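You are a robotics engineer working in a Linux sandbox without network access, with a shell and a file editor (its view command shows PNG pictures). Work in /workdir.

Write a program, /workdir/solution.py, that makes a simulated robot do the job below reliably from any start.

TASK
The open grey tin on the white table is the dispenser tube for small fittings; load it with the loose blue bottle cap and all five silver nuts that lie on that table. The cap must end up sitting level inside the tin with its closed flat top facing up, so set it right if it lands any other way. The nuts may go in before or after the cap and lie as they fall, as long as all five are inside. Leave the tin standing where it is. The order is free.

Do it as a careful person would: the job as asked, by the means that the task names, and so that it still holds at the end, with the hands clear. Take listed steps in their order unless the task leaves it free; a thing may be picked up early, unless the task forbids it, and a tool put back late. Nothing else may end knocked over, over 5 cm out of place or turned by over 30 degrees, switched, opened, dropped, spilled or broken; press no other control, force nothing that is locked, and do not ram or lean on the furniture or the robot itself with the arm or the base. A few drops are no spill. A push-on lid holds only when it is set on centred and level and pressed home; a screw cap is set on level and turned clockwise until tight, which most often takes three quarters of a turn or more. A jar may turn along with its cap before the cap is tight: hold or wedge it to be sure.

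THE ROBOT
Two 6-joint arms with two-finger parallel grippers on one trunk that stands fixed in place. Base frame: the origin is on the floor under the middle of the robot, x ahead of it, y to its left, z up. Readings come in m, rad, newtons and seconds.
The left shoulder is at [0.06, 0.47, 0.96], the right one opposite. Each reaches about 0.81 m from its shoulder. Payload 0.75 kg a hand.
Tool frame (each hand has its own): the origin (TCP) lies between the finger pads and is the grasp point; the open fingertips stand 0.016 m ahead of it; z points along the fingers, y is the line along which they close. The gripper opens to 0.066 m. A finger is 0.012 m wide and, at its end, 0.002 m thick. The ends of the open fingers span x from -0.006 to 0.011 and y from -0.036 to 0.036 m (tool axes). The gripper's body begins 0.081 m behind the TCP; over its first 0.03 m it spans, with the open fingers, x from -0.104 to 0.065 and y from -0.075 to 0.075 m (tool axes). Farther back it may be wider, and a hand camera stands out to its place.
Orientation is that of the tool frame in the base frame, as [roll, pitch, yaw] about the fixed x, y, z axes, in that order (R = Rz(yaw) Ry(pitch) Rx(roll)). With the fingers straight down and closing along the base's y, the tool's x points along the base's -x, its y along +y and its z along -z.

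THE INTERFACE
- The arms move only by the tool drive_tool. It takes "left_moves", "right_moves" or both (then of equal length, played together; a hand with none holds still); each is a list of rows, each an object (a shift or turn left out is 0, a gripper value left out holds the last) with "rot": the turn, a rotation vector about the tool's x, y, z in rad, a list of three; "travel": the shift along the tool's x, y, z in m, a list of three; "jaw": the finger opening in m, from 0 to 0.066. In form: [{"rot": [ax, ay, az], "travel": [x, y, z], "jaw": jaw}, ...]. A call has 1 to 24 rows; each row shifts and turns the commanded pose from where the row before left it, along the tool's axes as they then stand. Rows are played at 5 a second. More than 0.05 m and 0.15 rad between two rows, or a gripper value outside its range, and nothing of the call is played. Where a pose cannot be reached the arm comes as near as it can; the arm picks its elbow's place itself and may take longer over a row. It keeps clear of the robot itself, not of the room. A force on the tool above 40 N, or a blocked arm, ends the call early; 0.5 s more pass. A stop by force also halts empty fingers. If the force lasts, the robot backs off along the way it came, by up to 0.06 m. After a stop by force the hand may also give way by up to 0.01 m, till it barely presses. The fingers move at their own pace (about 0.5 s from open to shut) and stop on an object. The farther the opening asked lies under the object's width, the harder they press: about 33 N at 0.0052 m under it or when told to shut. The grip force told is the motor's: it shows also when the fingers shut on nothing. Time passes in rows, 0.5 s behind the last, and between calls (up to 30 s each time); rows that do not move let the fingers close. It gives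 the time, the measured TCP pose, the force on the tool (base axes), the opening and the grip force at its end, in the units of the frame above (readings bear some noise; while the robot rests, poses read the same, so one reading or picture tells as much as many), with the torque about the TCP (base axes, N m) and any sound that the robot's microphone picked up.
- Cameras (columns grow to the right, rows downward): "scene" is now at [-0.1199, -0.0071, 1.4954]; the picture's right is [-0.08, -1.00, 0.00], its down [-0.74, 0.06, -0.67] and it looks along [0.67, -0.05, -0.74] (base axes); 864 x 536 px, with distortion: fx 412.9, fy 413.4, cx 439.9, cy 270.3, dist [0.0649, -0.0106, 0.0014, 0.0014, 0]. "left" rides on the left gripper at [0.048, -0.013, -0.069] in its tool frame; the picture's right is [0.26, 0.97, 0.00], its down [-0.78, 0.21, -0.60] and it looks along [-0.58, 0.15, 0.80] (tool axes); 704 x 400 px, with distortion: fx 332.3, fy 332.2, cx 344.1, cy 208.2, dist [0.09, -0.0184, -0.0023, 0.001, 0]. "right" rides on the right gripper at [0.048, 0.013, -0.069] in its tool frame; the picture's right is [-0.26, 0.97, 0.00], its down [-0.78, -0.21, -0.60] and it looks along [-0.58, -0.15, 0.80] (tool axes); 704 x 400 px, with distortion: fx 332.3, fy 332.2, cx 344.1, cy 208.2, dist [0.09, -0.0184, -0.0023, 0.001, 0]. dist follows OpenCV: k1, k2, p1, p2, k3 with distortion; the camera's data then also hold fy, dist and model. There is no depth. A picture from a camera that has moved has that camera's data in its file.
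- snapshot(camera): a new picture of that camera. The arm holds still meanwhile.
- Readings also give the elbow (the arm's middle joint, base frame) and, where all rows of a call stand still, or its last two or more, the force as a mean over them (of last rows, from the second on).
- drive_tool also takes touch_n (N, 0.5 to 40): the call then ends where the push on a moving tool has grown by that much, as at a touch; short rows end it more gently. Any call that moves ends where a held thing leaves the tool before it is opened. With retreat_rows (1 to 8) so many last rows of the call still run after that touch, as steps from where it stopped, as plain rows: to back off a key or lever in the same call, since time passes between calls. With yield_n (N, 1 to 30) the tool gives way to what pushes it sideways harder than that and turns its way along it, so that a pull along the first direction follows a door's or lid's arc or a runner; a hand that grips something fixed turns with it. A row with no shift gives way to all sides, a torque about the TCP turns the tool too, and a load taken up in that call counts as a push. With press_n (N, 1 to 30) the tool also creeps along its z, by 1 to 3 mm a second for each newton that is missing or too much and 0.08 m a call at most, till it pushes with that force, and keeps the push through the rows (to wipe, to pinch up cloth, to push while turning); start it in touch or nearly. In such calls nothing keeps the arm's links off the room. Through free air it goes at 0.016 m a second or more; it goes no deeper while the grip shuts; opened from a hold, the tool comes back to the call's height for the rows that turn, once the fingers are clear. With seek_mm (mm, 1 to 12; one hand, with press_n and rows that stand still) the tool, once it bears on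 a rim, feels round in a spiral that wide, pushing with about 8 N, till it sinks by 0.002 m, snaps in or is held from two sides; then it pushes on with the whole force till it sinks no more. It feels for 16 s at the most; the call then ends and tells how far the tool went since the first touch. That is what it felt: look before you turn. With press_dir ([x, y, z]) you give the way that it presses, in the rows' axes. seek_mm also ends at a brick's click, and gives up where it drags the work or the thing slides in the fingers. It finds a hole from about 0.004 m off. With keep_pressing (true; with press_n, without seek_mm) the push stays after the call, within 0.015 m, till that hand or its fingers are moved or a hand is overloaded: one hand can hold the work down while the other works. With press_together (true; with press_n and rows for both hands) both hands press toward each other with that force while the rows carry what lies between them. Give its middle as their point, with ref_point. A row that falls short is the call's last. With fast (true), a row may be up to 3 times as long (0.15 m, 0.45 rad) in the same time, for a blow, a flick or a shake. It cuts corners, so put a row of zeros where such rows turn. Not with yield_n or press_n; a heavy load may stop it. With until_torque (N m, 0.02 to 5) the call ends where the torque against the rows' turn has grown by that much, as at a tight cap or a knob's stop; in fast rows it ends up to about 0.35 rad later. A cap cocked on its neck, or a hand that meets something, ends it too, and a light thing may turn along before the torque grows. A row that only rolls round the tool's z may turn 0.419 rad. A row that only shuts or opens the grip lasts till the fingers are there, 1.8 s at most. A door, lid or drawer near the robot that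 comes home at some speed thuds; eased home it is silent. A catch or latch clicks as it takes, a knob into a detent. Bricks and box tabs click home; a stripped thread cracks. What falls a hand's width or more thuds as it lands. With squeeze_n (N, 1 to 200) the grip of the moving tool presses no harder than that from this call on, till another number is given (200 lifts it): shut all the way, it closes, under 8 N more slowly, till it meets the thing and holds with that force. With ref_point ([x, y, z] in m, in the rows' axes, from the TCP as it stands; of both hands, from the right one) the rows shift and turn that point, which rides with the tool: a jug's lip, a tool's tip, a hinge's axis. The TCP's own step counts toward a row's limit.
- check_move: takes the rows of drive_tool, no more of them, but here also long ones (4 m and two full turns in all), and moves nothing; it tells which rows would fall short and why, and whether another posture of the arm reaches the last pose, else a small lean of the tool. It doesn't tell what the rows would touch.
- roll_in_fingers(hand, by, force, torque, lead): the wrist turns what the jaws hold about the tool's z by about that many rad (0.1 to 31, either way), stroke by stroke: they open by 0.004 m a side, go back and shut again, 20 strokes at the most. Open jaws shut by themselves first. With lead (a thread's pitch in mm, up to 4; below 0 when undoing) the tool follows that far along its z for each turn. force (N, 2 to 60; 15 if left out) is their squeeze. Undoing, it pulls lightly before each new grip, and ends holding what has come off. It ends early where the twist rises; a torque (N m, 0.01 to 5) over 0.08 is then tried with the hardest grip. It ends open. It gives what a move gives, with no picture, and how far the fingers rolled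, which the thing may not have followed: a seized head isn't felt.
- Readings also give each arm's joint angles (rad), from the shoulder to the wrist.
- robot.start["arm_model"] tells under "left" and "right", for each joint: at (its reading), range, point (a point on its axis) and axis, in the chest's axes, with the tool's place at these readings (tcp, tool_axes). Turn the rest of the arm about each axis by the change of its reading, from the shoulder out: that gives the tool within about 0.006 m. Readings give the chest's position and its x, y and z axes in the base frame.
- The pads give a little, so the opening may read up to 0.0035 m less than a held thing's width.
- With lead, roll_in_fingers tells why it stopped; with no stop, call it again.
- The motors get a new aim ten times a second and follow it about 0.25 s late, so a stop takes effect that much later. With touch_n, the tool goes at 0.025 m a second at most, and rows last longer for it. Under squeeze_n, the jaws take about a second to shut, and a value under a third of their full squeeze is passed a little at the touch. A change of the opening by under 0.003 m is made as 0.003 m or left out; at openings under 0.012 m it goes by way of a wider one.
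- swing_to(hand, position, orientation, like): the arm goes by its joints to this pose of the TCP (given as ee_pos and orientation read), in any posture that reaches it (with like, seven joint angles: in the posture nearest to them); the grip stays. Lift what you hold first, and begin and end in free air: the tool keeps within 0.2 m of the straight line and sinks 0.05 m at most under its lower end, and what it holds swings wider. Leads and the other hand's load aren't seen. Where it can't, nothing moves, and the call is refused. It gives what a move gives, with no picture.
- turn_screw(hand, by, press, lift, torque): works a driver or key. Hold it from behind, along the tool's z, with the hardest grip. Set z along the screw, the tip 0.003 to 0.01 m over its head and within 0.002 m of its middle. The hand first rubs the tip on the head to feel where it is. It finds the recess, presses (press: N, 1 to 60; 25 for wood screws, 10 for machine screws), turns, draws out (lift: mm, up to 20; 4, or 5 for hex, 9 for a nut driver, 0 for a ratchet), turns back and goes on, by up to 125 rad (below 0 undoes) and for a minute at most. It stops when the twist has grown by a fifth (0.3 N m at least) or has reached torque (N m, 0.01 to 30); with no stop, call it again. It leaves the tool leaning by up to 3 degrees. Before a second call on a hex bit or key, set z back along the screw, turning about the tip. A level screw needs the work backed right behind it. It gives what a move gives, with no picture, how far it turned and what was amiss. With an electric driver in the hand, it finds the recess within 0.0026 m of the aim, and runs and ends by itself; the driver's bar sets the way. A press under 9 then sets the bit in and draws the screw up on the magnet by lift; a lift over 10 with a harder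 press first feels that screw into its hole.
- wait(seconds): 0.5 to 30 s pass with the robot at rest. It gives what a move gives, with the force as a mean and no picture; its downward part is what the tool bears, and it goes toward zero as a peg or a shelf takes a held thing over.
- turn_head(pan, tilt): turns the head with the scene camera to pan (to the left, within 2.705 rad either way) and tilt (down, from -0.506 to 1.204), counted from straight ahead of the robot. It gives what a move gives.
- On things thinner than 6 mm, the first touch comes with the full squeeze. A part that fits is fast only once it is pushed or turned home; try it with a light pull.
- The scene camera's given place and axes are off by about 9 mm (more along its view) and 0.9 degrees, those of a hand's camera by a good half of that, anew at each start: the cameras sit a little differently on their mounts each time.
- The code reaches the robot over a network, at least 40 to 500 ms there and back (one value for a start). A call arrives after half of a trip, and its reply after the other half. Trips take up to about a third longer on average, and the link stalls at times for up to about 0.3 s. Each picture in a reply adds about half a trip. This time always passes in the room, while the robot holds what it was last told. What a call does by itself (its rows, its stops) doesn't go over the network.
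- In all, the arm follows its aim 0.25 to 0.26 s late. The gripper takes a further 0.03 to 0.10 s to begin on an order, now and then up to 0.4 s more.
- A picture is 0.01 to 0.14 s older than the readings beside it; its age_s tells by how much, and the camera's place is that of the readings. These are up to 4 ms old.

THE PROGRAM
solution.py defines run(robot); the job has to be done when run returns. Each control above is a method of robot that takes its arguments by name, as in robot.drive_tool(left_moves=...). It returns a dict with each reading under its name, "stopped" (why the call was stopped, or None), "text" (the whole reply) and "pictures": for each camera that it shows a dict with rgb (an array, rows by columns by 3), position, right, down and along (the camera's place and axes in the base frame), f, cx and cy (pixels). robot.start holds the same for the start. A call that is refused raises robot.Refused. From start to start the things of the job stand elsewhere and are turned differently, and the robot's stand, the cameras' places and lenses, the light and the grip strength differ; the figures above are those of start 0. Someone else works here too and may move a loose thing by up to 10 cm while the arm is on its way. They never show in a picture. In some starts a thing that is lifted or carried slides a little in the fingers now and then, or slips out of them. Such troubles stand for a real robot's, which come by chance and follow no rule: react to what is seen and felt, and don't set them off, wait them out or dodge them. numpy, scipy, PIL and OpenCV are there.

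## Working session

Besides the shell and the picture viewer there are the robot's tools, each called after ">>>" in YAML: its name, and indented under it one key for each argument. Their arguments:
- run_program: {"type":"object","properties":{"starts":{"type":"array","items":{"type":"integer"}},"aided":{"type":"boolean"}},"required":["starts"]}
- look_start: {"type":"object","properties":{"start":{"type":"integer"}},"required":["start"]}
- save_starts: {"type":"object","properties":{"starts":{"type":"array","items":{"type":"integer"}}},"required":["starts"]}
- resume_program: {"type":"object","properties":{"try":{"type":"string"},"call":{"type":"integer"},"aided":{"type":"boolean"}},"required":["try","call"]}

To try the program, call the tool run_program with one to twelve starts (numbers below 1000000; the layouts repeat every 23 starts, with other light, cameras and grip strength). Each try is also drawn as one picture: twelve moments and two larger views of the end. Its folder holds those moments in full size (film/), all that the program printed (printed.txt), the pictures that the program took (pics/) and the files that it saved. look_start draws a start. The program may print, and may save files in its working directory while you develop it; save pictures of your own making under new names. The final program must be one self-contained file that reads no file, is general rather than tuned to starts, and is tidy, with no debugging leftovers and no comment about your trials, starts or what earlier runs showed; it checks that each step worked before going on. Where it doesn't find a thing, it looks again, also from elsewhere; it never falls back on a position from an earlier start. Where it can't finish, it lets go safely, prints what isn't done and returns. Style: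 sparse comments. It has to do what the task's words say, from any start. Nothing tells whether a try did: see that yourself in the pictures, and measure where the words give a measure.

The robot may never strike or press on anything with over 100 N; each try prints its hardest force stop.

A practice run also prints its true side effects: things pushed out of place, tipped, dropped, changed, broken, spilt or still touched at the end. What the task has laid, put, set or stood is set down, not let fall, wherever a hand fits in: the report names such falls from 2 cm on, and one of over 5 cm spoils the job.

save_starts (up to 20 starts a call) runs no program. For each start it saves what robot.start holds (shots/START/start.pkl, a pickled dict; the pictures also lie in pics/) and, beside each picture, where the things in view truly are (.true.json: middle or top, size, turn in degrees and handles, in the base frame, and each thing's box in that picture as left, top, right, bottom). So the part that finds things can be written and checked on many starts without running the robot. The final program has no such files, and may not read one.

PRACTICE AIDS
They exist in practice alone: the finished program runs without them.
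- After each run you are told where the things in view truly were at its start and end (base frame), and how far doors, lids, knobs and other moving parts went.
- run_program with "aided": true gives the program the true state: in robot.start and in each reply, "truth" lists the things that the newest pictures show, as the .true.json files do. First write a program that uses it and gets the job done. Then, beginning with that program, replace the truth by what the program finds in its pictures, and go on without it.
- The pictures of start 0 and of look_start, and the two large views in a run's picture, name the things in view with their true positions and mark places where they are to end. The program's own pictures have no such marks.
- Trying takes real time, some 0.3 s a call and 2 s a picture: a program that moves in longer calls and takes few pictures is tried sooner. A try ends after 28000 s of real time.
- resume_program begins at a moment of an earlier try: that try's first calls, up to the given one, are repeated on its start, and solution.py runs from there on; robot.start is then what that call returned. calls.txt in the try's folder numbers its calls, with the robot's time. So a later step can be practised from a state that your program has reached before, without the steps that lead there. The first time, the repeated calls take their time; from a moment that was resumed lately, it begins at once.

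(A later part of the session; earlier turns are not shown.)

```bash
cd /workdir/dev; ls; wc -l src/*; cat build.sh; cat src/1_base.py src/2_view.py
```

```text
a1.pkl
a1.py
a2.py
a3.pkl
a3.py
a4.py
a5.py
a6.py
build.sh
c1.py
c2.py
c3.py
capset.py
drv_a.py
drv_b.py
drv_c.py
drv_log.py
ed.py
errs.pkl
errs.py
kin.py
lib.py
m0.png
m1.py
m12.png
m18.png
m6.png
n1.py
n2.py
n3.py
n4.py
nutset.py
p1.py
p2.py
r1.py
rep.py
src
src_v1
src_v2
t1.py
t10.py
t2.py
t3.py
t4.py
t5.py
t6.py
t7.py
t8.py
t9.py
tinset.py
util.py
vis.py
w1.py
z.png
z2.png
   88 src/1_base.py
  189 src/2_view.py
  329 src/3_find.py
   83 src/4_hand.py
  172 src/5_arm.py
  211 src/6_plan.py
  380 src/7_job.py
 1452 total
#!/bin/bash
cd /workdir/dev; cat src/[0-9]*.py $1 > ../solution.py
"""Loads the blue cap and the five nuts into the spares tin.

The head camera maps the table. The hand cameras, calibrated on their own
fingertips and on the tin, guide every grasp and every release.
"""
import copy
from dataclasses import dataclass, replace

import cv2
import numpy as np
from scipy.spatial.transform import Rotation

TABLE = 0.92
AREA = np.array([[0.22, -0.52], [0.78, 0.50]])
TIN_R, TIN_BORE, TIN_H, TIN_FLOOR = 0.048, 0.0465, 0.08, 0.004
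CAP_R, CAP_H, CAP_WALL = 0.0235, 0.026, 0.004
NUT_FLATS, NUT_R, NUT_H, HOLE_R = 0.016, 0.0093, 0.008, 0.00425
NUTS = 5

JAW_MAX = 0.066
HEAD_TILT = 0.82
TIP = np.array([0.0044, 0.0, 0.016])
UP = np.array([0.0, 0.0, 1.0])


class Trouble(Exception):
    """A step did not work; the job looks again and starts that step anew."""


def turn(vector):
    return Rotation.from_rotvec(vector).as_matrix()


def turn_of(matrix):
    return Rotation.from_matrix(matrix).as_rotvec()


def length(v):
    return np.linalg.norm(v, axis=-1)


def unit(v):
    return v / np.maximum(length(v), 1e-12)[..., None]


def spoke(angle):
    return np.stack([np.cos(angle), np.sin(angle), np.zeros_like(angle)], -1)


def spokes(n):
    return spoke(np.arange(n) * 2 * np.pi / n)


def bearing(v):
    return np.arctan2(v[1], v[0])


def wrap(angle, period=2 * np.pi):
    return (angle + period / 2) % period - period / 2


def apart(a, b):
    return length((a - b)[..., :2])


def at_height(p, z):
    return np.array([p[0], p[1], z])


def box_points(low, high, step):
    sides = (np.linspace(a, b, int(np.ceil((b - a) / step)) + 1) for a, b in zip(low, high))
    return np.stack(np.meshgrid(*sides), -1).reshape(-1, 3)


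def square(centre, half):
    return centre[:2] + np.array([[-half], [half]])


def in_bounds(points):
    """Whether the points keep out of the back and the right end of the table, where its fixtures stand."""
    x, y = points[..., 0], points[..., 1]
    return bool(np.all((x + 0.3 * y < 0.72) & ((y > -0.53) | (x < 0.42))))


def within(pos, area):
    return bool(np.all((area[0] <= pos[:2]) & (pos[:2] <= area[1])))


# ---------------------------------------------------------------- pictures

def sample(image, uv):
    uv = np.asarray(uv, np.float32)
    grid = uv.reshape(-1, uv.shape[-2] if uv.ndim > 1 else 1, 2)
    return cv2.remap(image, grid, None, cv2.INTER_LINEAR).reshape(uv.shape[:-1] + image.shape[2:])


class View:
    """A picture with its camera; `free` is 0 where the fingers hide the room."""

    def __init__(self, picture):
        self.rgb = picture["rgb"].astype(np.float32)
        self.grey = self.rgb.mean(2)
        self.free = np.ones_like(self.grey)
        self.focal = np.array([picture["f"], picture.get("fy", picture["f"])])
        self.centre = np.array([picture["cx"], picture["cy"]])
        self.dist = np.array(picture.get("dist", np.zeros(5)), float)
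        self.pos = np.array(picture["position"], float)
        axes = np.array([picture["right"], picture["down"], picture["along"]]).T
        self.axes = Rotation.from_matrix(axes).as_matrix()
        self.pivot = self.pos

    def placed(self, pose):
        view = copy.copy(self)
        view.pos, view.axes, view.pivot = pose.pos, pose.axes, pose.pos
        return view

    def moved(self, shift, rotation=(0, 0, 0)):
        view, matrix = copy.copy(self), turn(rotation)
        view.pivot = self.pivot + shift
        view.pos = view.pivot + matrix @ (self.pos - self.pivot)
        view.axes = matrix @ self.axes
        return view

    def project(self, points):
        q = (points - self.pos) @ self.axes
        z = np.maximum(q[..., 2], 1e-5)
        x, y = q[..., 0] / z, q[..., 1] / z
        wide = np.maximum(np.hypot(x, y) / 1.6, 1)
        x, y = x / wide, y / wide
        k1, k2, p1, p2, k3 = self.dist
        r = x * x + y * y
        gain = 1 + r * (k1 + r * (k2 + r * k3))
        u = x * gain + 2 * p1 * x * y + p2 * (r + 2 * x * x)
        v = y * gain + 2 * p2 * x * y + p1 * (r + 2 * y * y)
        return np.stack([u, v], -1) * self.focal + self.centre

    def on_plane(self, uv, z):
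        matrix = np.diag([*self.focal, 1.0])
        matrix[:2, 2] = self.centre
        xy = cv2.undistortPoints(np.array(uv, float).reshape(1, 1, 2), matrix, self.dist)
        ray = self.axes @ np.append(xy, 1)
        return self.pos + ray * (z - self.pos[2]) / min(ray[2], -1e-6)

    def without(self, solids):
        return self.masked(hull_mask(self, solids))

    def through(self, opening):
        return self.masked(1 - hull_mask(self, [opening]))

    def masked(self, mask):
        view = copy.copy(self)
        view.free = self.free * cv2.erode(mask, np.ones((5, 5)))
        return view

    def sees(self, points):
        return sample(self.free, self.project(points)) > 0.99

    def flattened(self, image, area, z, step):
        """The image laid out on a level grid: grid points, values, and where they are seen."""
        x, y = (np.arange(low, high, step) for low, high in area.T)
        grid = np.stack(np.meshgrid(x, y, [z], indexing="ij"), -1)[:, :, 0]
        uv = self.project(grid)
        return grid, sample(image, uv), sample(self.free, uv) > 0.99

    def blueness(self):
        """Blue against red, with the colour cast of the bright table taken out."""
        bright = (self.grey > np.percentile(self.grey, 70)) & (self.rgb.max(2) < 253)
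        white = np.median(self.rgb[bright], 0) if bright.any() else np.ones(3)
        rgb = cv2.GaussianBlur(self.rgb, (0, 0), 0.8) * (white.mean() / white)
        return (rgb[..., 2] - rgb[..., :2].mean(2)) / (rgb[..., 2] + 25)


@dataclass
class Edges:
    """Points of an outline; `sign` tells how surely the picture is brighter outward, from -1 to 1."""
    points: np.ndarray
    along: np.ndarray
    outward: np.ndarray
    sign: np.ndarray
    shown: np.ndarray

    def __add__(self, other):
        return Edges(*map(np.concatenate, zip(vars(self).values(), vars(other).values())))

    def in_picture(self, view):
        uv = view.project(self.points)
        along = unit(view.project(self.points + 1e-4 * self.along) - uv)
        normal = along[:, ::-1] * [1, -1]
        outward = view.project(self.points + 1e-4 * self.outward) - uv
        return uv, along, normal * np.sign((outward * normal).sum(1))[:, None]


def edges(points, along, outward, sign, shown=True):
    n = len(points)
    return Edges(points, np.broadcast_to(along, (n, 3)), np.broadcast_to(outward, (n, 3)),
                 np.full(n, sign), np.full(n, shown))


def nearest_edges(view, image, outline, span):
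    """For each outline point: pixel, normal, offset to the edge beside it, weight, visibility."""
    uv, along, normal = outline.in_picture(view)
    steps = np.arange(-span - 1, span + 1.01, 0.25)
    lines = uv[:, None] + steps[:, None] * normal[:, None]
    profile = sum(sample(image, lines + k * along[:, None]) for k in (-1, 0, 1)) / 3
    slope, steps = profile[:, 8:] - profile[:, :-8], steps[4:-4]
    slope = abs(slope) * np.minimum(1 + np.sign(slope) * outline.sign[:, None], 1)
    best = (slope * (1 - 0.4 * (steps / span) ** 2)).argmax(1)
    strength = slope[np.arange(len(uv)), best]
    peak = (abs(steps - steps[best, None]) <= 1.5) * np.maximum(slope - 0.6 * strength[:, None], 0) + 1e-9
    shown = outline.shown & (sample(view.free, lines).min(1) > 0.99)
    weight = shown * np.clip((strength - 3) / 14, 0, 1)
    return uv, normal, (peak * steps).sum(1) / peak.sum(1), weight, shown


@dataclass
class Fit:
    x: np.ndarray
    hits: np.ndarray
    shown: np.ndarray

    def share(self, part=slice(None)):
        return self.hits[part].sum() / max(self.shown[part].sum(), 1)


def trace(image, model, start, sigma, spans):
    """Fits x, expected within sigma of zero, so that model(x) = (view, outline) lies on edges."""
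    x, sigma = np.array(start, float), np.array(sigma, float)
    for span in spans:
        uv, normal, gap, weight, shown = nearest_edges(model(x)[0], image, model(x)[1], span)
        nudged = (model(x + nudge) for nudge in np.diag(sigma) * 1e-3)
        slopes = np.stack([((v.project(o.points) - uv) * normal).sum(1) * 1e3 for v, o in nudged], 1)
        step = np.zeros(len(x))
        for scale in (1.0, 0.6, 0.4, 0.3, 0.3):
            trust = weight / (1 + ((gap - slopes @ step) / (scale * span)) ** 2) ** 2
            step = np.linalg.solve(slopes.T @ (trust[:, None] * slopes) + np.eye(len(x)),
                                   slopes.T @ (trust * gap) - x / sigma)
        x = x + step * sigma
    return Fit(x, (weight > 0.3) & (abs(gap - slopes @ step) < 1), shown)


def sharp_edges(view):
    """A function that tells, from -1 to 1, how clearly a sharp edge runs square to these normals at these pixels."""
    image = np.log(view.rgb[..., ::2] + 15)
    dy, dx = np.gradient(cv2.GaussianBlur(image, (0, 0), 1.1) - cv2.GaussianBlur(image, (0, 0), 5.5), axis=(0, 1))
    xx, xy, yy = (cv2.GaussianBlur(d.sum(2), (0, 0), 0.9) for d in (dx * dx, dx * dy, dy * dy))
    doubled = np.dstack([xx - yy, 2 * xy]) / (xx + yy + 4e-4)[..., None]

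    def evidence(uv, normals):
        angle = 2 * bearing(normals.T)
        return (sample(doubled, uv) * spoke(angle)[:, :2]).sum(-1)

    return evidence


def peaks(score, floor, width):
    """Grid indices of the local maxima over the floor, the highest first."""
    score = score.astype(np.float32)
    found = np.argwhere((score > floor) & (score == cv2.dilate(score, np.ones((width, width)))))
    return sorted(map(tuple, found), key=lambda index: -score[index])


def around(grid_image, radius, n):
    """The grid image as seen at n places on a circle (radius in cells) round each cell."""
    size = grid_image.shape[::-1]
    return np.array([cv2.warpAffine(grid_image.astype(np.float32), np.array([[1, 0, -dx], [0, 1, -dy]]), size)
                     for dx, dy, _ in radius * spokes(n)])


def hull_mask(view, solids):
    """A mask of the picture that is 0 on these convex solids."""
    mask = np.ones_like(view.grey)
    for points in solids:
        hull = cv2.convexHull(np.round(view.project(points.reshape(-1, 3))).astype(np.int32))
        cv2.fillConvexPoly(mask, hull, 0)
    return mask
```

```bash
cd /workdir/dev; cat src/3_find.py
```

```text
# ---------------------------------------------------------------- finding things

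def disc_points(radius, height):
    return np.concatenate([radius * spokes(24) + z * UP for z in (-height / 2, 0, height / 2)])


@dataclass(eq=False)
class Thing:
    """The cap or a nut. `lie` is "flat", "side" or "upturned", or None before a close look.

    `yaw` points across a flat nut's flats, or along the axis of a thing on its side: the cap's toward its top.
    """
    kind: str
    pos: np.ndarray
    lie: str = None
    yaw: float = 0.0
    score: float = 0.0

    @property
    def size(self):
        return (CAP_R, CAP_H) if self.kind == "cap" else (NUT_R, NUT_H)

    @property
    def ready(self):
        """Whether it can go into the tin as it lies."""
        return self.kind == "nut" or self.lie in ("flat", None)

    @property
    def rolls(self):
        return self.kind == "cap" and self.lie == "side"

    @property
    def axes(self):
        return turn(self.yaw * UP) @ turn([0, np.pi / 2 * (self.lie == "side"), 0])

    def points(self):
        return self.pos + disc_points(*self.size) @ self.axes.T


def cylinder(eye, middle, axis, radius, height, sign):
    """The silhouette of a cylinder; the first 48 points lie on the end that is nearer to the eye."""
    beyond = axis @ (eye - middle)
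    sideways = eye - middle - axis * beyond
    axis, near, far = axis * np.sign(beyond), unit(sideways), length(sideways)
    frame = np.array([near, np.cross(axis, near), axis])
    graze = np.arccos(min(radius / far, 1))
    arc = (graze, 2 * np.pi - graze) if abs(beyond) > height / 2 else (-graze, graze)
    first = spoke(np.linspace(*arc, 48)) @ frame
    second = spoke(np.linspace(-graze, graze, 32)) @ frame
    flank = spoke(np.repeat([-graze, graze], 8)) @ frame
    rise = np.tile(np.linspace(-0.4, 0.4, 8), 2)[:, None] * height * axis
    oblique = far > 1.3 * radius
    outward = first + axis if abs(beyond) > height / 2 else axis
    return (edges(middle + radius * first + height / 2 * axis, np.cross(axis, first), outward, sign)
            + edges(middle + radius * second - height / 2 * axis, np.cross(axis, second), -axis, sign, oblique)
            + edges(middle + radius * flank + rise, axis, flank, sign, oblique))


def ring(middle, radius, n, sign):
    return edges(middle + radius * spokes(n), np.cross(UP, spokes(n)), spokes(n), sign)


RIM = slice(0, 96)
YAWS = np.radians(np.arange(0, 180, 10))


def tin_outline(eye, foot):
    wall = cylinder(eye, foot + TIN_H / 2 * UP, UP, TIN_R, TIN_H, 0)
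    wall.shown[:48] = False
    return ring(foot + TIN_H * UP, TIN_BORE, RIM.stop, 0.6) + wall


def tin_guesses(view, area):
    """Places of the tin's foot where the picture shows a dark mouth of the right size."""
    step = 0.002
    padded = area + np.array([[-0.06], [0.06]])
    grid, shade, seen = view.flattened(np.log(view.grey + 10), padded, TABLE + TIN_H, step)
    shade = cv2.GaussianBlur(shade, (0, 0), 1)
    inner, outer = (TIN_BORE - 0.006) / step, (TIN_BORE + 0.006) / step
    both = around(seen, inner, 32) * around(seen, outer, 32) > 0.99
    rise = np.tanh((around(shade, outer, 32) - around(shade, inner, 32)) / 0.5)
    score = (rise * both).sum(0) / (0.5 * both.sum(0) + 16)
    return [at_height(grid[index], TABLE) for index in peaks(score, 0.2, 7)[:3]]


def fit_tin(view, guess, sigma):
    """Fits the tin's place (x, y), the camera's height and its lean about x and y."""
    def model(x):
        seen = view.moved(x[2] * UP, [x[3], x[4], 0])
        return seen, tin_outline(seen.pos, guess + [x[0], x[1], 0])

    reach = np.clip(0.008 * view.focal[0] / length(view.pos - guess - TIN_H * UP), 3, 24)
    return trace(view.grey, model, np.zeros(5), sigma, np.round(np.geomspace(reach, 2, 7)))


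def find_tin(view, area, sigma):
    """The tin's foot with the camera's errors of height and lean, or None."""
    guesses = [at_height(area.mean(0), TABLE), *tin_guesses(view, area)]
    fits = [(guess, fit_tin(view, guess, sigma)) for guess in guesses]
    fits = [(guess, fit) for guess, fit in fits
            if fit.share(RIM) > 0.58 and fit.hits[RIM].sum() >= 20 and within(guess[:2] + fit.x[:2], area)]
    if not fits:
        return None
    guess, fit = max(fits, key=lambda pair: pair[1].hits.sum())
    return guess + [*fit.x[:2], 0], fit.x[2], np.append(fit.x[3:], 0)


def fit_range(view, image, guess, outline, start, spans):
    """Fits a thing's place, its turn about the vertical and the camera's height error to outline(eye, place, turn)."""
    slant = (view.pos - guess) / (view.pos - guess)[2] - UP

    def placed(x):
        return view.moved(x[2] * UP), guess + [x[0], x[1], 0] - x[2] * slant

    def model(x):
        seen, place = placed(x)
        return seen, outline(seen.pos, place, x[3])

    fit = trace(image, model, start, [0.003, 0.003, 0.005, 0.2], spans)
    return fit, *placed(fit.x)


def slide(view, thing, outline, reach, step, evidence):
    """Shifts a thing to where evidence(pixels, inward pixels per metre) best backs its outline, and scores that."""
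    shifts = box_points((-reach, -reach, 0), (reach, reach, 0), step)
    uv, _, normal = outline.in_picture(view)
    stretch = outline.shown * length(view.project(outline.points + 1e-3 * outline.along) - uv)
    uv = uv + (view.project(thing.pos + shifts) - view.project(thing.pos))[:, None]
    weight = stretch * (sample(view.free, uv) > 0.99)
    backing = evidence(uv, -normal * view.focal[0] / length(view.pos - thing.pos))
    score = (weight * backing).sum(1) / np.maximum(weight.sum(1), 0.65 * stretch.sum())
    return replace(thing, pos=thing.pos + shifts[score.argmax()], score=score.max())


def best(things):
    return max(things, key=lambda thing: thing.score)


def cap_spots(view, area):
    """Blue patches of about the cap's size, the roundest first."""
    blue = ((view.blueness() > 0.27) * view.free).astype(np.uint8)
    spots = []
    for contour in cv2.findContours(blue, cv2.RETR_EXTERNAL, cv2.CHAIN_APPROX_NONE)[0]:
        centre, radius = cv2.minEnclosingCircle(contour)
        pos = view.on_plane(centre, TABLE + CAP_H / 2)
        size = radius * length(pos - view.pos) / view.focal[0] / CAP_R
        if 0.7 < size < 1.8 and within(pos, area) and in_bounds(pos):
            spots.append(Thing("cap", pos, score=cv2.contourArea(contour) / np.pi / radius ** 2))
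    return sorted((spot for spot in spots if spot.score > 0.3), key=lambda spot: -spot.score)


def cap_outline(eye, place, axis):
    return cylinder(eye, place, axis, CAP_R, CAP_H, -1)


def cap_lies(view, cap, floor):
    """The ways the cap may lie on that floor where the view shows it."""
    lies = [("flat", 0.0)] + [("side", yaw) for yaw in YAWS] if cap.lie is None else [(cap.lie, cap.yaw)]
    uv = view.project(cap.pos)
    return [Thing("cap", view.on_plane(uv, floor + (CAP_R if lie == "side" else CAP_H / 2)), lie, yaw) for lie, yaw in lies]


def tell_ends(view, cap):
    """Finds which way the cap's top faces: the open end shows a rim that is brighter than the hollow."""
    toward = np.sign(cap.axes[:, 2] @ (view.pos - cap.pos))
    radii = CAP_R * np.array([0.725, 0.775, 0.825, 0.875, 0.925, 0.95])[:, None, None]
    face = cap.pos + (radii * spokes(48) + toward * CAP_H / 2 * UP) @ cap.axes.T
    shade = np.log(sample(cv2.GaussianBlur(view.rgb[..., 2], (0, 0), 0.7), view.project(face)) + 10)
    ridge = (shade[4:].mean(0) - shade[:4].min(0))[view.sees(face[-1])]
    hollow = np.median(ridge) > 0.085
    DBG.append(np.median(ridge))
    if cap.lie == "flat":
        return replace(cap, lie="upturned" if hollow else "flat")
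    return replace(cap, yaw=cap.yaw + np.pi * (hollow == (toward > 0)))


def find_cap(view, guess):
    """The cap on the table near the guess, and the camera's height error, or None."""
    blue = view.blueness()

    def blue_border(uv, inward):
        return np.tanh((sample(blue, uv + 0.0015 * inward) - sample(blue, uv - 0.0015 * inward)) / 0.15)

    def outline(eye, place, spin):
        return cap_outline(eye, place, turn(spin * UP) @ cap.axes[:, 2])

    options = []
    for height in np.linspace(-0.014, 0.014, 5):
        seen = view.moved(height * UP)
        for cap in cap_lies(seen, replace(guess, pos=guess.pos + height * UP), TABLE):
            options.append((slide(seen, cap, outline(seen.pos, cap.pos, 0), 0.015, 0.0015, blue_border), height))
    cap, height = max(options, key=lambda option: option[0].score - 3 * abs(option[1]))
    span = np.clip(0.003 * view.focal[0] / length(view.pos - cap.pos), 2, 10)
    fit, seen, cap.pos = fit_range(view.moved(height * UP), 150 * blue, cap.pos, outline,
                                   np.zeros(4), np.round(np.geomspace(span, 2, 4)))
    cap.yaw += fit.x[3]
    DBG[:] = cap, fit.share(), fit.hits.sum(), height + fit.x[2], seen
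    note('    cap', cap.lie, '%.2f %.2f' % (cap.score, fit.share()), fit.hits.sum())
    if cap.score < 0.45 or fit.share() < 0.5 or fit.hits.sum() < 20:
        return None
    return cap if guess.lie else tell_ends(seen, cap), height + fit.x[2]


def find_cap_in_tin(view, tin):
    """The cap on the tin's floor, or None. The wall mirrors its blue, but without sharp edges."""
    view = view.through(tin + TIN_H * UP + TIN_BORE * spokes(48))
    blue, sharp = view.blueness(), sharp_edges(view)

    def blue_edge(uv, inward):
        return sharp(uv, inward) * np.clip(sample(blue, uv + 0.003 * inward) / 0.12, 0, 1)

    def outline(cap):
        if cap.lie == "flat":
            return ring(cap.pos + CAP_H / 2 * UP, CAP_R, 64, 0)
        return cap_outline(view.pos, cap.pos, cap.axes[:, 2])

    lies = cap_lies(view, Thing("cap", tin + CAP_R * UP), TABLE + TIN_FLOOR)
    cap = best(slide(view, cap, outline(cap), 0.03, 0.001, blue_edge) for cap in lies)
    DBG[:] = cap,
    found = tell_ends(view, cap) if cap.score > 0.5 else None
    note('    in tin', cap.lie, '%.2f' % cap.score, DBG[1:])
    return found


def bare_places(view, corners):
    """Places between these corners with nothing but table round them."""
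    step, room = 0.002, 0.04
    area = corners[:, :2] + np.array([[-room], [room]])
    grid, shade, seen = view.flattened(np.log(view.grey + 20), area, TABLE, step)
    shade = cv2.GaussianBlur(shade, (0, 0), 1)
    plain = seen & (abs(shade - cv2.blur(shade, (15, 15))) < 0.1) & (shade > np.percentile(shade, 75) - 0.5)
    margin = cv2.distanceTransform(np.pad(plain.astype(np.uint8), 1), cv2.DIST_L2, 3)[1:-1, 1:-1] * step
    return list(grid[::10, ::10][margin[::10, ::10] > 0.9 * room])


def nut_spots(view, area):
    """Nut-sized busy patches with bare table round them, the likeliest first."""
    step = 0.001
    grid, shade, seen = view.flattened(np.log(view.grey + 20), area, TABLE + NUT_H / 2, step)
    _, blue, _ = view.flattened(view.blueness(), area, TABLE + NUT_H / 2, step)
    seen = cv2.erode(seen.astype(np.float32), np.ones((7, 7)))
    if not seen.any():
        return []
    soft = cv2.GaussianBlur(shade, (0, 0), 1.2)
    dx, dy = np.gradient(soft) * (seen * (abs(blue) < 0.2))
    xx, xy, yy = (cv2.GaussianBlur(d, (0, 0), 4.5) for d in (dx * dx, dx * dy, dy * dy))
    busy = np.sqrt(np.maximum((xx + yy) / 2 - np.hypot((xx - yy) / 2, xy), 0))
    table = np.percentile(shade[seen > 0], 75)
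    spots = []
    for index in peaks(busy * seen, 0.02, 17):
        collar = np.array(index[::-1]) + 0.018 / step * spokes(24)[:, :2]
        collar = collar[sample(seen, collar) > 0.99]
        if len(collar) < 10 or not in_bounds(grid[index]):
            continue
        ground = np.median(sample(soft, collar))
        bare = np.mean((abs(sample(soft, collar) - ground) < 0.2) & (abs(sample(blue, collar)) < 0.13))
        strength = busy[index] - np.median(sample(busy, collar))
        if ground > table - 0.5 and bare > 0.5 and strength > 0.02:
            spots.append(Thing("nut", grid[index], score=strength * bare ** 3))
    return sorted(spots, key=lambda spot: -spot.score)


def bore_outline(eye, top):
    """The upper edge of a flat nut's bore, and as much of the lower edge as shows through it."""
    lower = ring(top - NUT_H * UP, HOLE_R, 32, 1)
    sight = eye - lower.points
    lower.shown = apart(lower.points + sight * NUT_H / sight[:, 2:], top) < 0.8 * HOLE_R
    return ring(top, HOLE_R, 32, 1) + lower


def find_flat_nut(view, guess, reach):
    """A flat nut within reach of the guess, known by its bore, and the camera's height error, or None."""
    image = 60 * np.log(view.grey + 20)
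    top = at_height(guess, TABLE + NUT_H)
    scale = view.focal[0] / length(top - view.pos)
    slope = np.dstack(np.gradient(cv2.GaussianBlur(image, (0, 0), max(0.7, 0.0004 * scale)))[::-1])
    shifts = box_points((-reach, -reach, 0), (reach, reach, 0), 0.0005)
    bore = bore_outline(view.pos, top)
    uv, along, normal = (part[bore.shown] for part in bore.in_picture(view))
    g = sample(slope, uv + (view.project(top + shifts) - view.project(top))[:, None])
    match = np.tanh(((g * normal).sum(2) - abs((g * along).sum(2))) * scale / 12000).mean(1)
    top = top + shifts[match.argmax()]

    def outline(eye, place, spin):
        return bore_outline(eye, place)

    rough, _, _ = fit_range(view, image, top, outline, np.zeros(4), (3, 2.5))
    light = 150 * (view.grey / np.percentile(view.grey, 85)) ** 2.2
    fit, seen, top = fit_range(view, light, top, outline, rough.x, (2, 2))
    # The top face shows a stripe toward the middle of each flat.
    angles = np.arange(120) * 2 * np.pi / 120
    face = sample(image, seen.project(top + np.linspace(0.0055, 0.0072, 5)[:, None, None] * spoke(angles))).mean(0)
    beat = (abs(face - (np.roll(face, 4) + np.roll(face, -4)) / 2) * np.exp(6j * angles)).mean()
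    DBG[:] = match.max(), rough.share(), abs(beat), fit.x[2] * 1000, top, np.angle(beat) / 6
    if match.max() < 0.33 or abs(beat) < 0.12:
        return None
    return Thing("nut", top - NUT_H / 2 * UP, "flat", np.angle(beat) / 6, match.max()), fit.x[2]


def standing_outline(eye, nut):
    """The edges that show of a nut that stands on one of its flats."""
    axis = nut.axes[:, 2] * np.sign(nut.axes[:, 2] @ (eye - nut.pos))
    facing, rim, flats = axis @ unit(eye - nut.pos), spokes(16) @ nut.axes.T, spokes(6) @ nut.axes.T
    open_to_eye, steps = flats @ (eye - nut.pos) > NUT_FLATS / 2, np.linspace(-0.3, 0.3, 4)[:, None]
    outline = edges(nut.pos + NUT_H / 2 * axis + HOLE_R * rim, np.cross(axis, rim), rim, 0, facing > 0.3)
    for flat, shown, next_shown in zip(flats, open_to_eye, np.roll(open_to_eye, -1)):
        middle, along = nut.pos + NUT_FLATS / 2 * flat, np.cross(nut.axes[:, 2], flat)
        outline += edges(middle + NUT_H / 2 * axis + steps * NUT_R * along, along, axis, 0, shown or facing > 0.12)
        outline += edges(middle - NUT_H / 2 * axis + steps * NUT_R * along, along, -axis, 0, shown)
        outline += edges(middle + NUT_R / 2 * along + steps * NUT_H * axis, axis, along, 0, shown or next_shown)
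    return outline


def find_nut(view, guess, reach):
    """A nut within reach of the guess, and the camera's height error, or None."""
    flat = find_flat_nut(view, guess.pos, reach)
    if guess.lie == "flat" or flat and flat[0].score > 0.5:
        return flat
    place, sharp = at_height(guess.pos, TABLE + NUT_FLATS / 2), sharp_edges(view)
    nuts = [Thing("nut", place, "side", yaw) for yaw in (guess.yaw + np.radians([-10, 0, 10]) if guess.lie else YAWS)]
    nut = best(slide(view, nut, standing_outline(view.pos, nut), reach + 0.003, 0.0007, sharp) for nut in nuts)
    # Unlike a mark on the table, it has a shadow all round its foot.
    rings = at_height(nut.pos, TABLE) + np.array([0.010, 0.024])[:, None, None] * spokes(32)
    near, far = np.log(sample(view.grey, view.project(rings)) + 10)[:, view.sees(rings).all(0)]
    shadowed = len(near) > 16 and np.median(far) - np.percentile(near, 75) > 0.07
    return (nut, 0.0) if shadowed and nut.score > 0.3 else None


DBG = []
```

```bash
cd /workdir/dev; cat src/4_hand.py src/5_arm.py src/6_plan.py
```

```text
# ---------------------------------------------------------------- the hand's shape

@dataclass
class Pose:
    pos: np.ndarray
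    axes: np.ndarray

    def __matmul__(self, other):
        return Pose(self.place(other.pos), self.axes @ other.axes)

    def inverse(self):
        return Pose(-self.pos @ self.axes, self.axes.T)

    def place(self, points):
        return self.pos + points @ self.axes.T

    def shifted(self, shift):
        return Pose(self.pos + shift, self.axes)

    def back(self, distance):
        return self.shifted(-distance * self.axes[:, 2])


def hand_axes(yaw, pitch=0.0):
    """Fingers down, the camera on the side away from `yaw`; pitch tips the fingers toward `yaw`."""
    return turn(yaw * UP) @ turn([0, -pitch, 0]) @ np.diag([-1.0, 1.0, -1.0])


def finger_sections(jaw, depths):
    """Corners of both fingers' cross sections at these depths behind the tip."""
    knots = [0, 0.053, 0.066, 0.072]
    near = np.interp(depths, knots, [0.0094, 0.020, 0.031, 0.022])
    far = np.interp(depths, knots, [-0.0006, -0.0186, -0.023, -0.022])
    inner = np.interp(depths, knots, [0.0, 0.0048, 0.006, 0.007]) + jaw / 2
    outer = np.interp(depths, knots, [0.0015, 0.0243, 0.026, 0.026]) + jaw / 2
    finger = np.stack([np.stack([x, y, TIP[2] - depths], -1)
                       for x, y in ((near, inner), (near, outer), (far, outer), (far, inner))], 1)
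    return np.array([finger, finger * [1, -1, 1]])


def finger_points(jaw):
    corners = finger_sections(jaw, np.arange(0, 0.097, 0.002))
    faces = (corners + np.roll(corners, 1, 2))[:, ::2] / 2
    return np.concatenate([corners.reshape(-1, 3), faces.reshape(-1, 3)])


BODY = np.concatenate([box_points((-0.104, -0.075, -0.081), (0.065, 0.075, -0.081), 0.008),
                       box_points((-0.104, -0.075, -0.111), (0.065, 0.075, -0.096), 0.02),
                       box_points((0.038, -0.023, -0.079), (0.058, 0.023, -0.062), 0.01)])


HAND_CORNERS = np.vstack([box_points((-0.104, -0.075, -0.111), (0.065, 0.075, -0.081), 1), TIP])


def finger_outline(jaw):
    """The edges of both fingertips that the hand camera sees against the room."""
    sections = finger_sections(jaw, np.array([0.0, 0.03]))
    outline = None
    for (tip, root), mirror in zip(sections, ([1, 1, 1], [1, -1, 1])):
        for start, end, outward in ((tip[1], root[1], (1, 0.5, 0.5)), (tip[0], tip[3], (0, -1, 0.3)),
                                    (tip[3], root[3], (-0.3, -1, 0))):
            line = edges(np.linspace(start, end, 16)[2:-2], unit(end - start), np.multiply(outward, mirror), 1)
            outline = line if outline is None else outline + line
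    return outline


def find_mount(view, jaw, guess):
    """The camera's pose in the tool frame, from how it sees the fingertips, or None."""
    view, outline = view.placed(guess), finger_outline(jaw)
    view.free = np.ones_like(view.grey)
    image = 40 * np.log(view.grey + 10)
    shifts = box_points((-0.015, -0.015, -0.014), (0.015, 0.015, 0.014), 0.0012)
    uv = view.project(outline.points[::3] - shifts[:, None])
    across, soft = 4 * outline.in_picture(view)[2][::3], cv2.GaussianBlur(image, (0, 0), 2)
    contrast = np.clip(sample(soft, uv + across) - sample(soft, uv - across), -10, 25).sum(1)
    fit = trace(image, lambda x: (view.moved(x[:3], x[3:]), outline), [*shifts[contrast.argmax()], 0, 0, 0],
                [0.005] * 3 + [0.008] * 3, (6, 4, 3, 3))
    if fit.share() < 0.85:
        return None
    view = view.moved(fit.x[:3], fit.x[3:])
    return Pose(view.pos, view.axes)


# ---------------------------------------------------------------- the arms

UPPER_ARM, FOREARM, WRIST_TO_TCP = 0.30594, 0.3, 0.2
REACH = 0.575
DEAD_BAND = 0.75 * np.array([0.002, 0.020, 0.012, 0.003, 0.006, 0.005])
WRIST_AXES = np.array([[0.0, 0.0, 1.0], [0.0, 1.0, 0.0], [-1.0, 0.0, 0.0]])
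CRUISE = TABLE + TIN_H + 0.025
SETTLE = []
NO_LOAD = np.zeros((0, 3))


class Arm:
    """One arm. Poses are true ones: the readings, corrected by `shift` and `lean`."""

    def __init__(self, robot, side):
        self.robot, self.side = robot, side
        self.shoulder = np.array([0.06, 0.47 if side == "left" else -0.47, 0.96])
        self.shift, self.lean = np.zeros(3), np.eye(3)
        self.note(robot.start)
        self.aim, self.ways = self.read, np.zeros(6)
        camera = View(robot.start["pictures"][side])
        self.given_mount = self.mount = self.read.inverse() @ Pose(camera.pos, camera.axes)
        self.calibrated = False
        self.load = NO_LOAD

    def note(self, reply):
        axes = Rotation.from_euler("xyz", reply[self.side + "_orientation"]).as_matrix()
        self.read = Pose(np.array(reply[self.side + "_ee_pos"]), axes)
        self.width = reply[self.side + "_grip_width"]

    @property
    def pose(self):
        return Pose(self.read.pos + self.shift, self.lean @ self.read.axes)

    def as_read(self, pose):
        return Pose(pose.pos - self.shift, self.lean.T @ pose.axes)

    def azimuth(self, pos):
        return bearing(pos - self.shoulder)

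    def wrist(self, read):
        return read.back(WRIST_TO_TCP).pos - self.shoulder

    def joints(self, read):
        """Azimuth, the upper arm's slope, the elbow's bend and the three wrist angles."""
        wrist = self.wrist(read)
        far = min(length(wrist), UPPER_ARM + FOREARM - 1e-4)
        bend = np.arccos((far ** 2 - UPPER_ARM ** 2 - FOREARM ** 2) / (2 * UPPER_ARM * FOREARM))
        slope = np.arctan2(wrist[2], length(wrist[:2])) + np.arcsin(FOREARM * np.sin(bend) / far)
        m = (turn(bearing(wrist) * UP) @ turn([0, bend - slope, 0])).T @ read.axes @ WRIST_AXES.T
        return np.array([bearing(wrist), slope, bend,
                         np.arctan2(m[1, 0], -m[2, 0]), np.arccos(m[0, 0]), np.arctan2(m[0, 1], m[0, 2])])

    def pose_at(self, joints):
        azimuth, slope, bend = joints[:3]
        upper = turn(azimuth * UP) @ turn([0, -slope, 0])
        fore = upper @ turn([0, bend, 0])
        axes = fore @ Rotation.from_euler("XYX", joints[3:]).as_matrix() @ WRIST_AXES
        return Pose(self.shoulder + UPPER_ARM * upper[:, 0] + FOREARM * fore[:, 0], axes).back(-WRIST_TO_TCP)

    def reaches(self, pose):
        read = self.as_read(pose)
        if not (0.28 < length(self.wrist(read)) <= REACH and in_bounds(pose.place(HAND_CORNERS))):
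            return False
        roll, pitch, spin = self.joints(read)[3:]
        return abs(roll) < 1.4 and 0.35 < pitch < 2.1 and abs(spin) < 2.85

    def eased(self, pose):
        """The pose, leaned outward about the fingertips as far as it takes to reach it."""
        for _ in range(60):
            read = self.as_read(pose)
            if length(self.wrist(read)) <= REACH + 0.003 and self.joints(read)[4] < 2.12:
                break
            axes = turn(0.02 * unit(np.cross(pose.pos - self.shoulder, UP))) @ pose.axes
            pose = Pose(pose.place(TIP) - axes @ TIP, axes)
        return pose

    def line(self, start, goal, step=0.04):
        """Poses along a straight line, the wrist never turning through its back."""
        def spelled(pose):
            swing = np.cross(-UP, pose.axes[:, 2])
            swing = unit(swing) * np.arccos(np.clip(-pose.axes[2, 2], -1, 1))
            yaw = bearing(-turn(-swing) @ pose.axes[:, 0])
            azimuth = self.azimuth(pose.pos)
            return np.array([*pose.pos, *swing, azimuth + wrap(yaw - azimuth)])

        a, b = spelled(start), spelled(goal)
        n = int(max(length((b - a)[:3]) / step, length((b - a)[3:]) / 0.12)) + 1
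        return [Pose(v[:3], turn(v[3:6]) @ hand_axes(v[6])) for v in np.linspace(a, b, n + 1)[1:]]

    def drive(self, rows, **options):
        reply = self.robot.drive_tool(**{self.side + "_moves": rows}, **options)
        self.note(reply)
        if reply["stopped"]:
            self.aim, self.ways = self.read, np.zeros(6)
            raise Trouble(f"the {self.side} arm stopped: {reply['stopped']}")

    def follow(self, poses, jaw=None, band=DEAD_BAND):
        """Plays the poses, taking up each joint's dead band where the joint turns back."""
        joints = self.joints(self.read)
        sag = np.clip(self.joints(self.aim) - joints - band * self.ways, -0.04, 0.04)
        rows = []
        for pose in poses:
            wanted = self.joints(self.as_read(pose))
            moving = abs(wanted - joints) > 0.002
            self.ways = np.where(moving, np.sign(wanted - joints), self.ways)
            joints = np.where(moving, wanted, joints)
            aim = self.pose_at(wanted + sag + band * self.ways)
            step = self.aim.inverse() @ aim
            spin = turn_of(step.axes)
            n = int(max(length(step.pos) / 0.049, length(spin) / 0.148)) + 1
            rows += [{"rot": (spin / n).tolist(), "travel": (step.pos / n @ turn(spin * k / n)).tolist()}
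                     for k in range(n)]
            self.aim = aim
        if jaw is not None:
            rows[0]["jaw"] = jaw
        for first in range(0, len(rows), 24):
            self.drive(rows[first:first + 24])

    def settle(self, goal, within):
        """Corrects the soft arm until the fingertips read within that distance of the goal."""
        for attempt in range(6):
            if length(goal.place(TIP) - self.pose.place(TIP)) < within:
                return
            self.follow([goal], band=DEAD_BAND * 0.8 ** attempt)
            SETTLE.append((goal.place(TIP) - self.pose.place(TIP)) * 1000)
        note('  unsettled', self.side, np.array(SETTLE[-6:]).round(1).tolist(), self.joints(self.read), self.joints(self.aim), self.joints(self.as_read(goal)))

    def move(self, goal, within=0.002, step=0.012):
        self.follow(self.line(self.pose, goal, step))
        self.settle(goal, within)

    def points(self, pose):
        return pose.place(np.concatenate([finger_points(self.width), BODY, self.load]))

    def raised(self, pose):
        """The pose lifted, and leaned where need be, until hand and load clear the tin's rim."""
        for _ in range(4):
            pose = self.eased(pose.shifted(max(CRUISE - self.points(pose)[:, 2].min(), 0) * UP))
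        return pose

    def travel(self, goal, jaw=None, within=0.01):
        """Up, across and down."""
        start, end = self.raised(self.pose), self.raised(goal)
        path = [*map(self.eased, self.line(self.pose, start, 0.025)),
                *map(self.raised, self.line(start, end)),
                *map(self.eased, self.line(end, goal, 0.025))]
        self.follow(path, jaw)
        self.settle(path[-1], within)

    def set_jaw(self, jaw, **options):
        self.drive([{"jaw": jaw}], **options)

    def park(self):
        home = Pose(self.shoulder + [0.24, 0, 0.2], hand_axes(0.0))
        if length(home.pos - self.pose.pos) > 0.06:
            self.travel(home, within=0.04)

    def look(self):
        view = View(self.robot.snapshot(camera=self.side)["pictures"][self.side])
        self.read = Pose(view.pos, view.axes) @ self.given_mount.inverse()
        pose = self.pose
        view = view.placed(pose @ self.mount)
        view.pivot = pose.pos
        sections = pose.place(finger_sections(self.width, np.arange(0, 0.08, 0.011)))
        solids = [finger[k:k + 2] for finger in sections for k in range(len(finger) - 1)]
        return view.without(solids + [pose.place(self.load)] * bool(len(self.load)))

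    def correct(self, shift, rotation=(0, 0, 0)):
        self.shift, self.lean = self.shift + shift, turn(rotation) @ self.lean


# ---------------------------------------------------------------- planning

APPROACH = 0.045
CAP_GRIP, CAP_SQUEEZE = 0.008, 20
NUT_JAW = 0.034
RELEASE_HEIGHTS = {"cap": (TIN_FLOOR, 0.048), "nut": (0.052, 0.058)}
WALL_GAP = {"cap": 0.0025, "nut": 0.006}
PITCHES = np.radians(np.arange(-40, 56, 5))
TWISTS = np.array([0, -0.6, 0.6, -1.2, 1.2, -1.8, 1.8, -2.3, 2.3, -2.75, 2.75])


def gap_to(points, foot, radius, height, bore=-np.inf):
    """The points' least distance from a cylinder, or a tube, that stands on its foot."""
    far = apart(points, foot)
    side, over = np.maximum(far - radius, bore - far), points[:, 2] - foot[2] - height
    return np.where((side > 0) & (over > 0), np.hypot(side, over), np.maximum(side, over)).min()


def leaning(arm, target, lean, twist):
    """Fingers leaning away from the arm's shoulder, and twisted about their own length."""
    return hand_axes(arm.azimuth(target), lean) @ turn(-twist * UP)


def swung(axes, yaw):
    """The hand turned about the vertical to that yaw, so that what it holds keeps its tilt."""
    return turn((yaw - bearing(-axes[:, 0])) * UP) @ axes


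def cheapest(options):
    return min(options, key=lambda option: option[0], default=(np.inf, None))


def slant(ray):
    return np.arccos(min(-ray[2], 1))


def vantage(arm, target, distance, cost=slant):
    """A pose from which the camera sees the target between the fingertips, along a ray of low cost, or None."""
    options = []
    for twist in TWISTS:
        for lean in np.radians(np.arange(-25, 46, 5)):
            axes = leaning(arm, target, lean, twist)
            ray = axes @ unit(TIP - arm.mount.pos)
            pose = Pose(target - distance * ray - axes @ arm.mount.pos, axes)
            farther = max(CRUISE - arm.points(pose)[:, 2].min(), 0) / max(-ray[2], 0.1)
            pose = pose.shifted(-farther * ray)
            if arm.reaches(pose):
                options.append((cost(ray) + 0.2 * abs(twist) + 2 * farther, pose))
    return cheapest(options)[1]


def way_in(arm, tin, axes, grasp, load, aside):
    """How low the load gets in the tin, and the poses that sink it there; `aside` is a share of the play."""
    cloud, body = np.concatenate([finger_points(grasp.loose), load]) @ axes.T, BODY @ axes.T
    lowest, path = cloud[:, 2].min(), []
    for level in np.arange(TIN_H - 0.004, RELEASE_HEIGHTS[grasp.kind][0] - 1e-6, -0.001):
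        z = TABLE + level - lowest
        inside = cloud[cloud[:, 2] + z < TABLE + TIN_H + 0.001, :2]
        centre, radius = cv2.minEnclosingCircle(1000 * inside.astype(np.float32))
        play = TIN_BORE - WALL_GAP[grasp.kind] - radius / 1000
        pose = Pose(at_height(tin[:2] - np.array(centre) / 1000, z) + min(play, 0.015) * aside, axes)
        if play < 0 or gap_to(body + pose.pos, tin, TIN_R, TIN_H) < 0.005:
            break
        if not path and not arm.reaches(pose):
            break
        path.append(pose)
    path = path[::-8][::-1]
    if not path or not all(map(arm.reaches, path)):
        return np.inf, None
    return path[-1].pos[2] + lowest - TABLE, path


def delivery(arm, tin, grasp, load, aside=np.zeros(3)):
    """The lowest way into the tin: its height and its poses. The cap goes in level."""
    options = []
    if grasp.kind == "cap":
        for twist in TWISTS:
            axes = swung(grasp.axes, arm.azimuth(tin) + twist)
            height, path = way_in(arm, tin, axes, grasp, load, aside)
            options.append((height + 0.001 * abs(twist), path))
    else:
        for lean in np.radians(np.arange(0, 53, 2.5)):
            # A hand that leans far sees the mouth only with its camera on top.
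            for twist in (0,) if lean < 0.45 else (2.75, -2.75, 2.6):
                height, path = way_in(arm, tin, leaning(arm, tin, lean, twist), grasp, load, aside)
                if path:
                    return height, path
    return cheapest(options)


@dataclass
class Grasp:
    """A way to take a thing: the fingertips go to `offset` from its middle, opened by `jaw`.

    With `release`, the thing goes back on the table, the hand tilted like these axes; else into the tin.
    """
    kind: str
    axes: np.ndarray
    offset: np.ndarray
    jaw: float
    width: float
    penalty: float = 0.0
    release: np.ndarray = None

    @property
    def pitch(self):
        return np.arctan2(-self.axes[2, 0], -self.axes[2, 2])

    @property
    def loose(self):
        return self.width + (0.004 if self.kind == "cap" else 0.008)

    def holds(self, width):
        return abs(width - self.width) < min(0.005, self.width / 2)

    def pose(self, thing):
        return Pose(thing.pos + self.offset - self.axes @ TIP, self.axes)

    def load(self, thing):
        return self.pose(thing).inverse().place(thing.points())


def nut_grasps(nut):
    """A nut by its flats, askew if need be, or by its faces if it stands."""
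    for pitch in PITCHES:
        if nut.lie == "side":
            for yaw in nut.yaw + np.radians([90, 270]):
                yield Grasp("nut", hand_axes(yaw, pitch), -0.002 * UP, NUT_JAW, NUT_H)
        else:
            rise = 0.005 * abs(np.sin(pitch)) + 0.0005 - NUT_H / 2
            for degrees in range(10, 360, 20):
                axes = hand_axes(nut.yaw + np.radians(degrees), pitch)
                yield Grasp("nut", axes, rise * UP, NUT_JAW, NUT_FLATS, penalty=float(degrees % 60 != 30))


def cap_grasps(arm, cap):
    """The cap across its width: near its top to go into the tin, at its middle to be turned. Else by its ends."""
    for pitch in PITCHES:
        for yaw in cap.yaw + np.radians([0, 180]) if cap.rolls else arm.azimuth(cap.pos) + TWISTS:
            axes = hand_axes(yaw, pitch)
            offset = (CAP_H / 2 - CAP_GRIP) * UP if cap.ready else 0.005 * axes[:, 2]
            yield Grasp("cap", axes, offset, JAW_MAX, 2 * CAP_R)
            if cap.rolls:
                axes = hand_axes(yaw + np.pi / 2, pitch)
                yield Grasp("cap", axes, (CAP_GRIP - CAP_R) * axes[:, 2], 2 * CAP_H, CAP_H, penalty=2.0)


def tin_grasps(cap):
    """An upturned cap by its wall, one on its side by its top and rim: a wider hand doesn't get that deep."""
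    leans = [np.zeros(3)] + [angle * way for angle in (0.08, 0.16, 0.24, 0.32, 0.4) for way in spokes(12)]
    for lean in leans:
        if cap.lie == "side":
            for yaw in cap.yaw + np.radians([90, 270]):
                yield Grasp("cap", turn(lean) @ hand_axes(yaw), (CAP_R - CAP_GRIP) * UP, CAP_H + 0.009, CAP_H)
        else:
            for way in spokes(12):
                offset = (CAP_R - CAP_WALL / 4) * way + (CAP_H / 2 - CAP_GRIP) * UP
                for yaw in bearing(way) + np.radians([90, 270]):
                    yield Grasp("cap", turn(lean) @ hand_axes(yaw), offset, 0.012, CAP_WALL)


def turnings(cap, grasp):
    """Releases that roll the cap a quarter turn toward top up, each with the angle it falls short by."""
    ahead = np.sign(-grasp.axes[:, 0] @ spoke(np.array(cap.yaw)))
    for sense, slack in [(ahead, 0.45)] if cap.lie == "side" else [(1, 0.1), (-1, 0.1)]:
        pitch = np.clip(grasp.pitch + sense * np.pi / 2, PITCHES[0], PITCHES[-1])
        short = np.pi / 2 - abs(pitch - grasp.pitch)
        if short < slack:
            yield short, hand_axes(0.0, pitch)


def clearance(pose, jaw, way_out, tin, others):
    """How far the hand keeps from the tin, the table and the other things on its last stretch."""
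    fingers, body = pose.place(finger_points(jaw)), pose.place(BODY)
    hand = np.concatenate([fingers, body])
    hand = np.concatenate([hand + d * way_out for d in (0, APPROACH / 2, APPROACH)])
    gaps = [gap_to(hand, tin, TIN_R, TIN_H, TIN_BORE) - 0.001, body[:, 2].min() - TABLE - 0.008]
    for other in others:
        radius, height = other.size
        gaps.append(gap_to(hand, at_height(other.pos, TABLE), radius, 2 * radius if other.lie == "side" else height))
    return min(gaps)


def grasp_options(arm, thing, tin, others):
    """Grasps within reach and clear of everything else, each with a cost."""
    inside = apart(thing.pos, tin) < TIN_BORE
    options = []
    for grasp in nut_grasps(thing) if thing.kind == "nut" else tin_grasps(thing) if inside else cap_grasps(arm, thing):
        pose, way_out = grasp.pose(thing), UP if inside else -grasp.axes[:, 2]
        if not (arm.reaches(pose) and arm.reaches(pose.shifted(APPROACH * way_out))):
            continue
        gap = clearance(pose, grasp.jaw, way_out, tin, others)
        if gap > 0.002:
            lean, twist = slant(grasp.axes[:, 2]), arm.joints(arm.as_read(pose))[5]
            options.append((grasp.penalty + lean + 0.08 * abs(twist) + 60 * max(0.012 - gap, 0), grasp))
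    return options


def resting_pose(arm, axes, load, places, tin, others):
    """A pose that sets the load on the first of these places that the hand gets to, or None."""
    for place in places:
        for twist in TWISTS:
            turned = swung(axes, arm.azimuth(place) + twist)
            cloud = load @ turned.T
            pose = Pose(at_height(place - cloud.mean(0), TABLE + 0.001 - cloud[:, 2].min()), turned)
            if (arm.reaches(pose) and arm.reaches(pose.shifted(APPROACH * UP))
                    and clearance(pose, JAW_MAX, UP, tin, others) > 0.005):
                return pose
    return None
```

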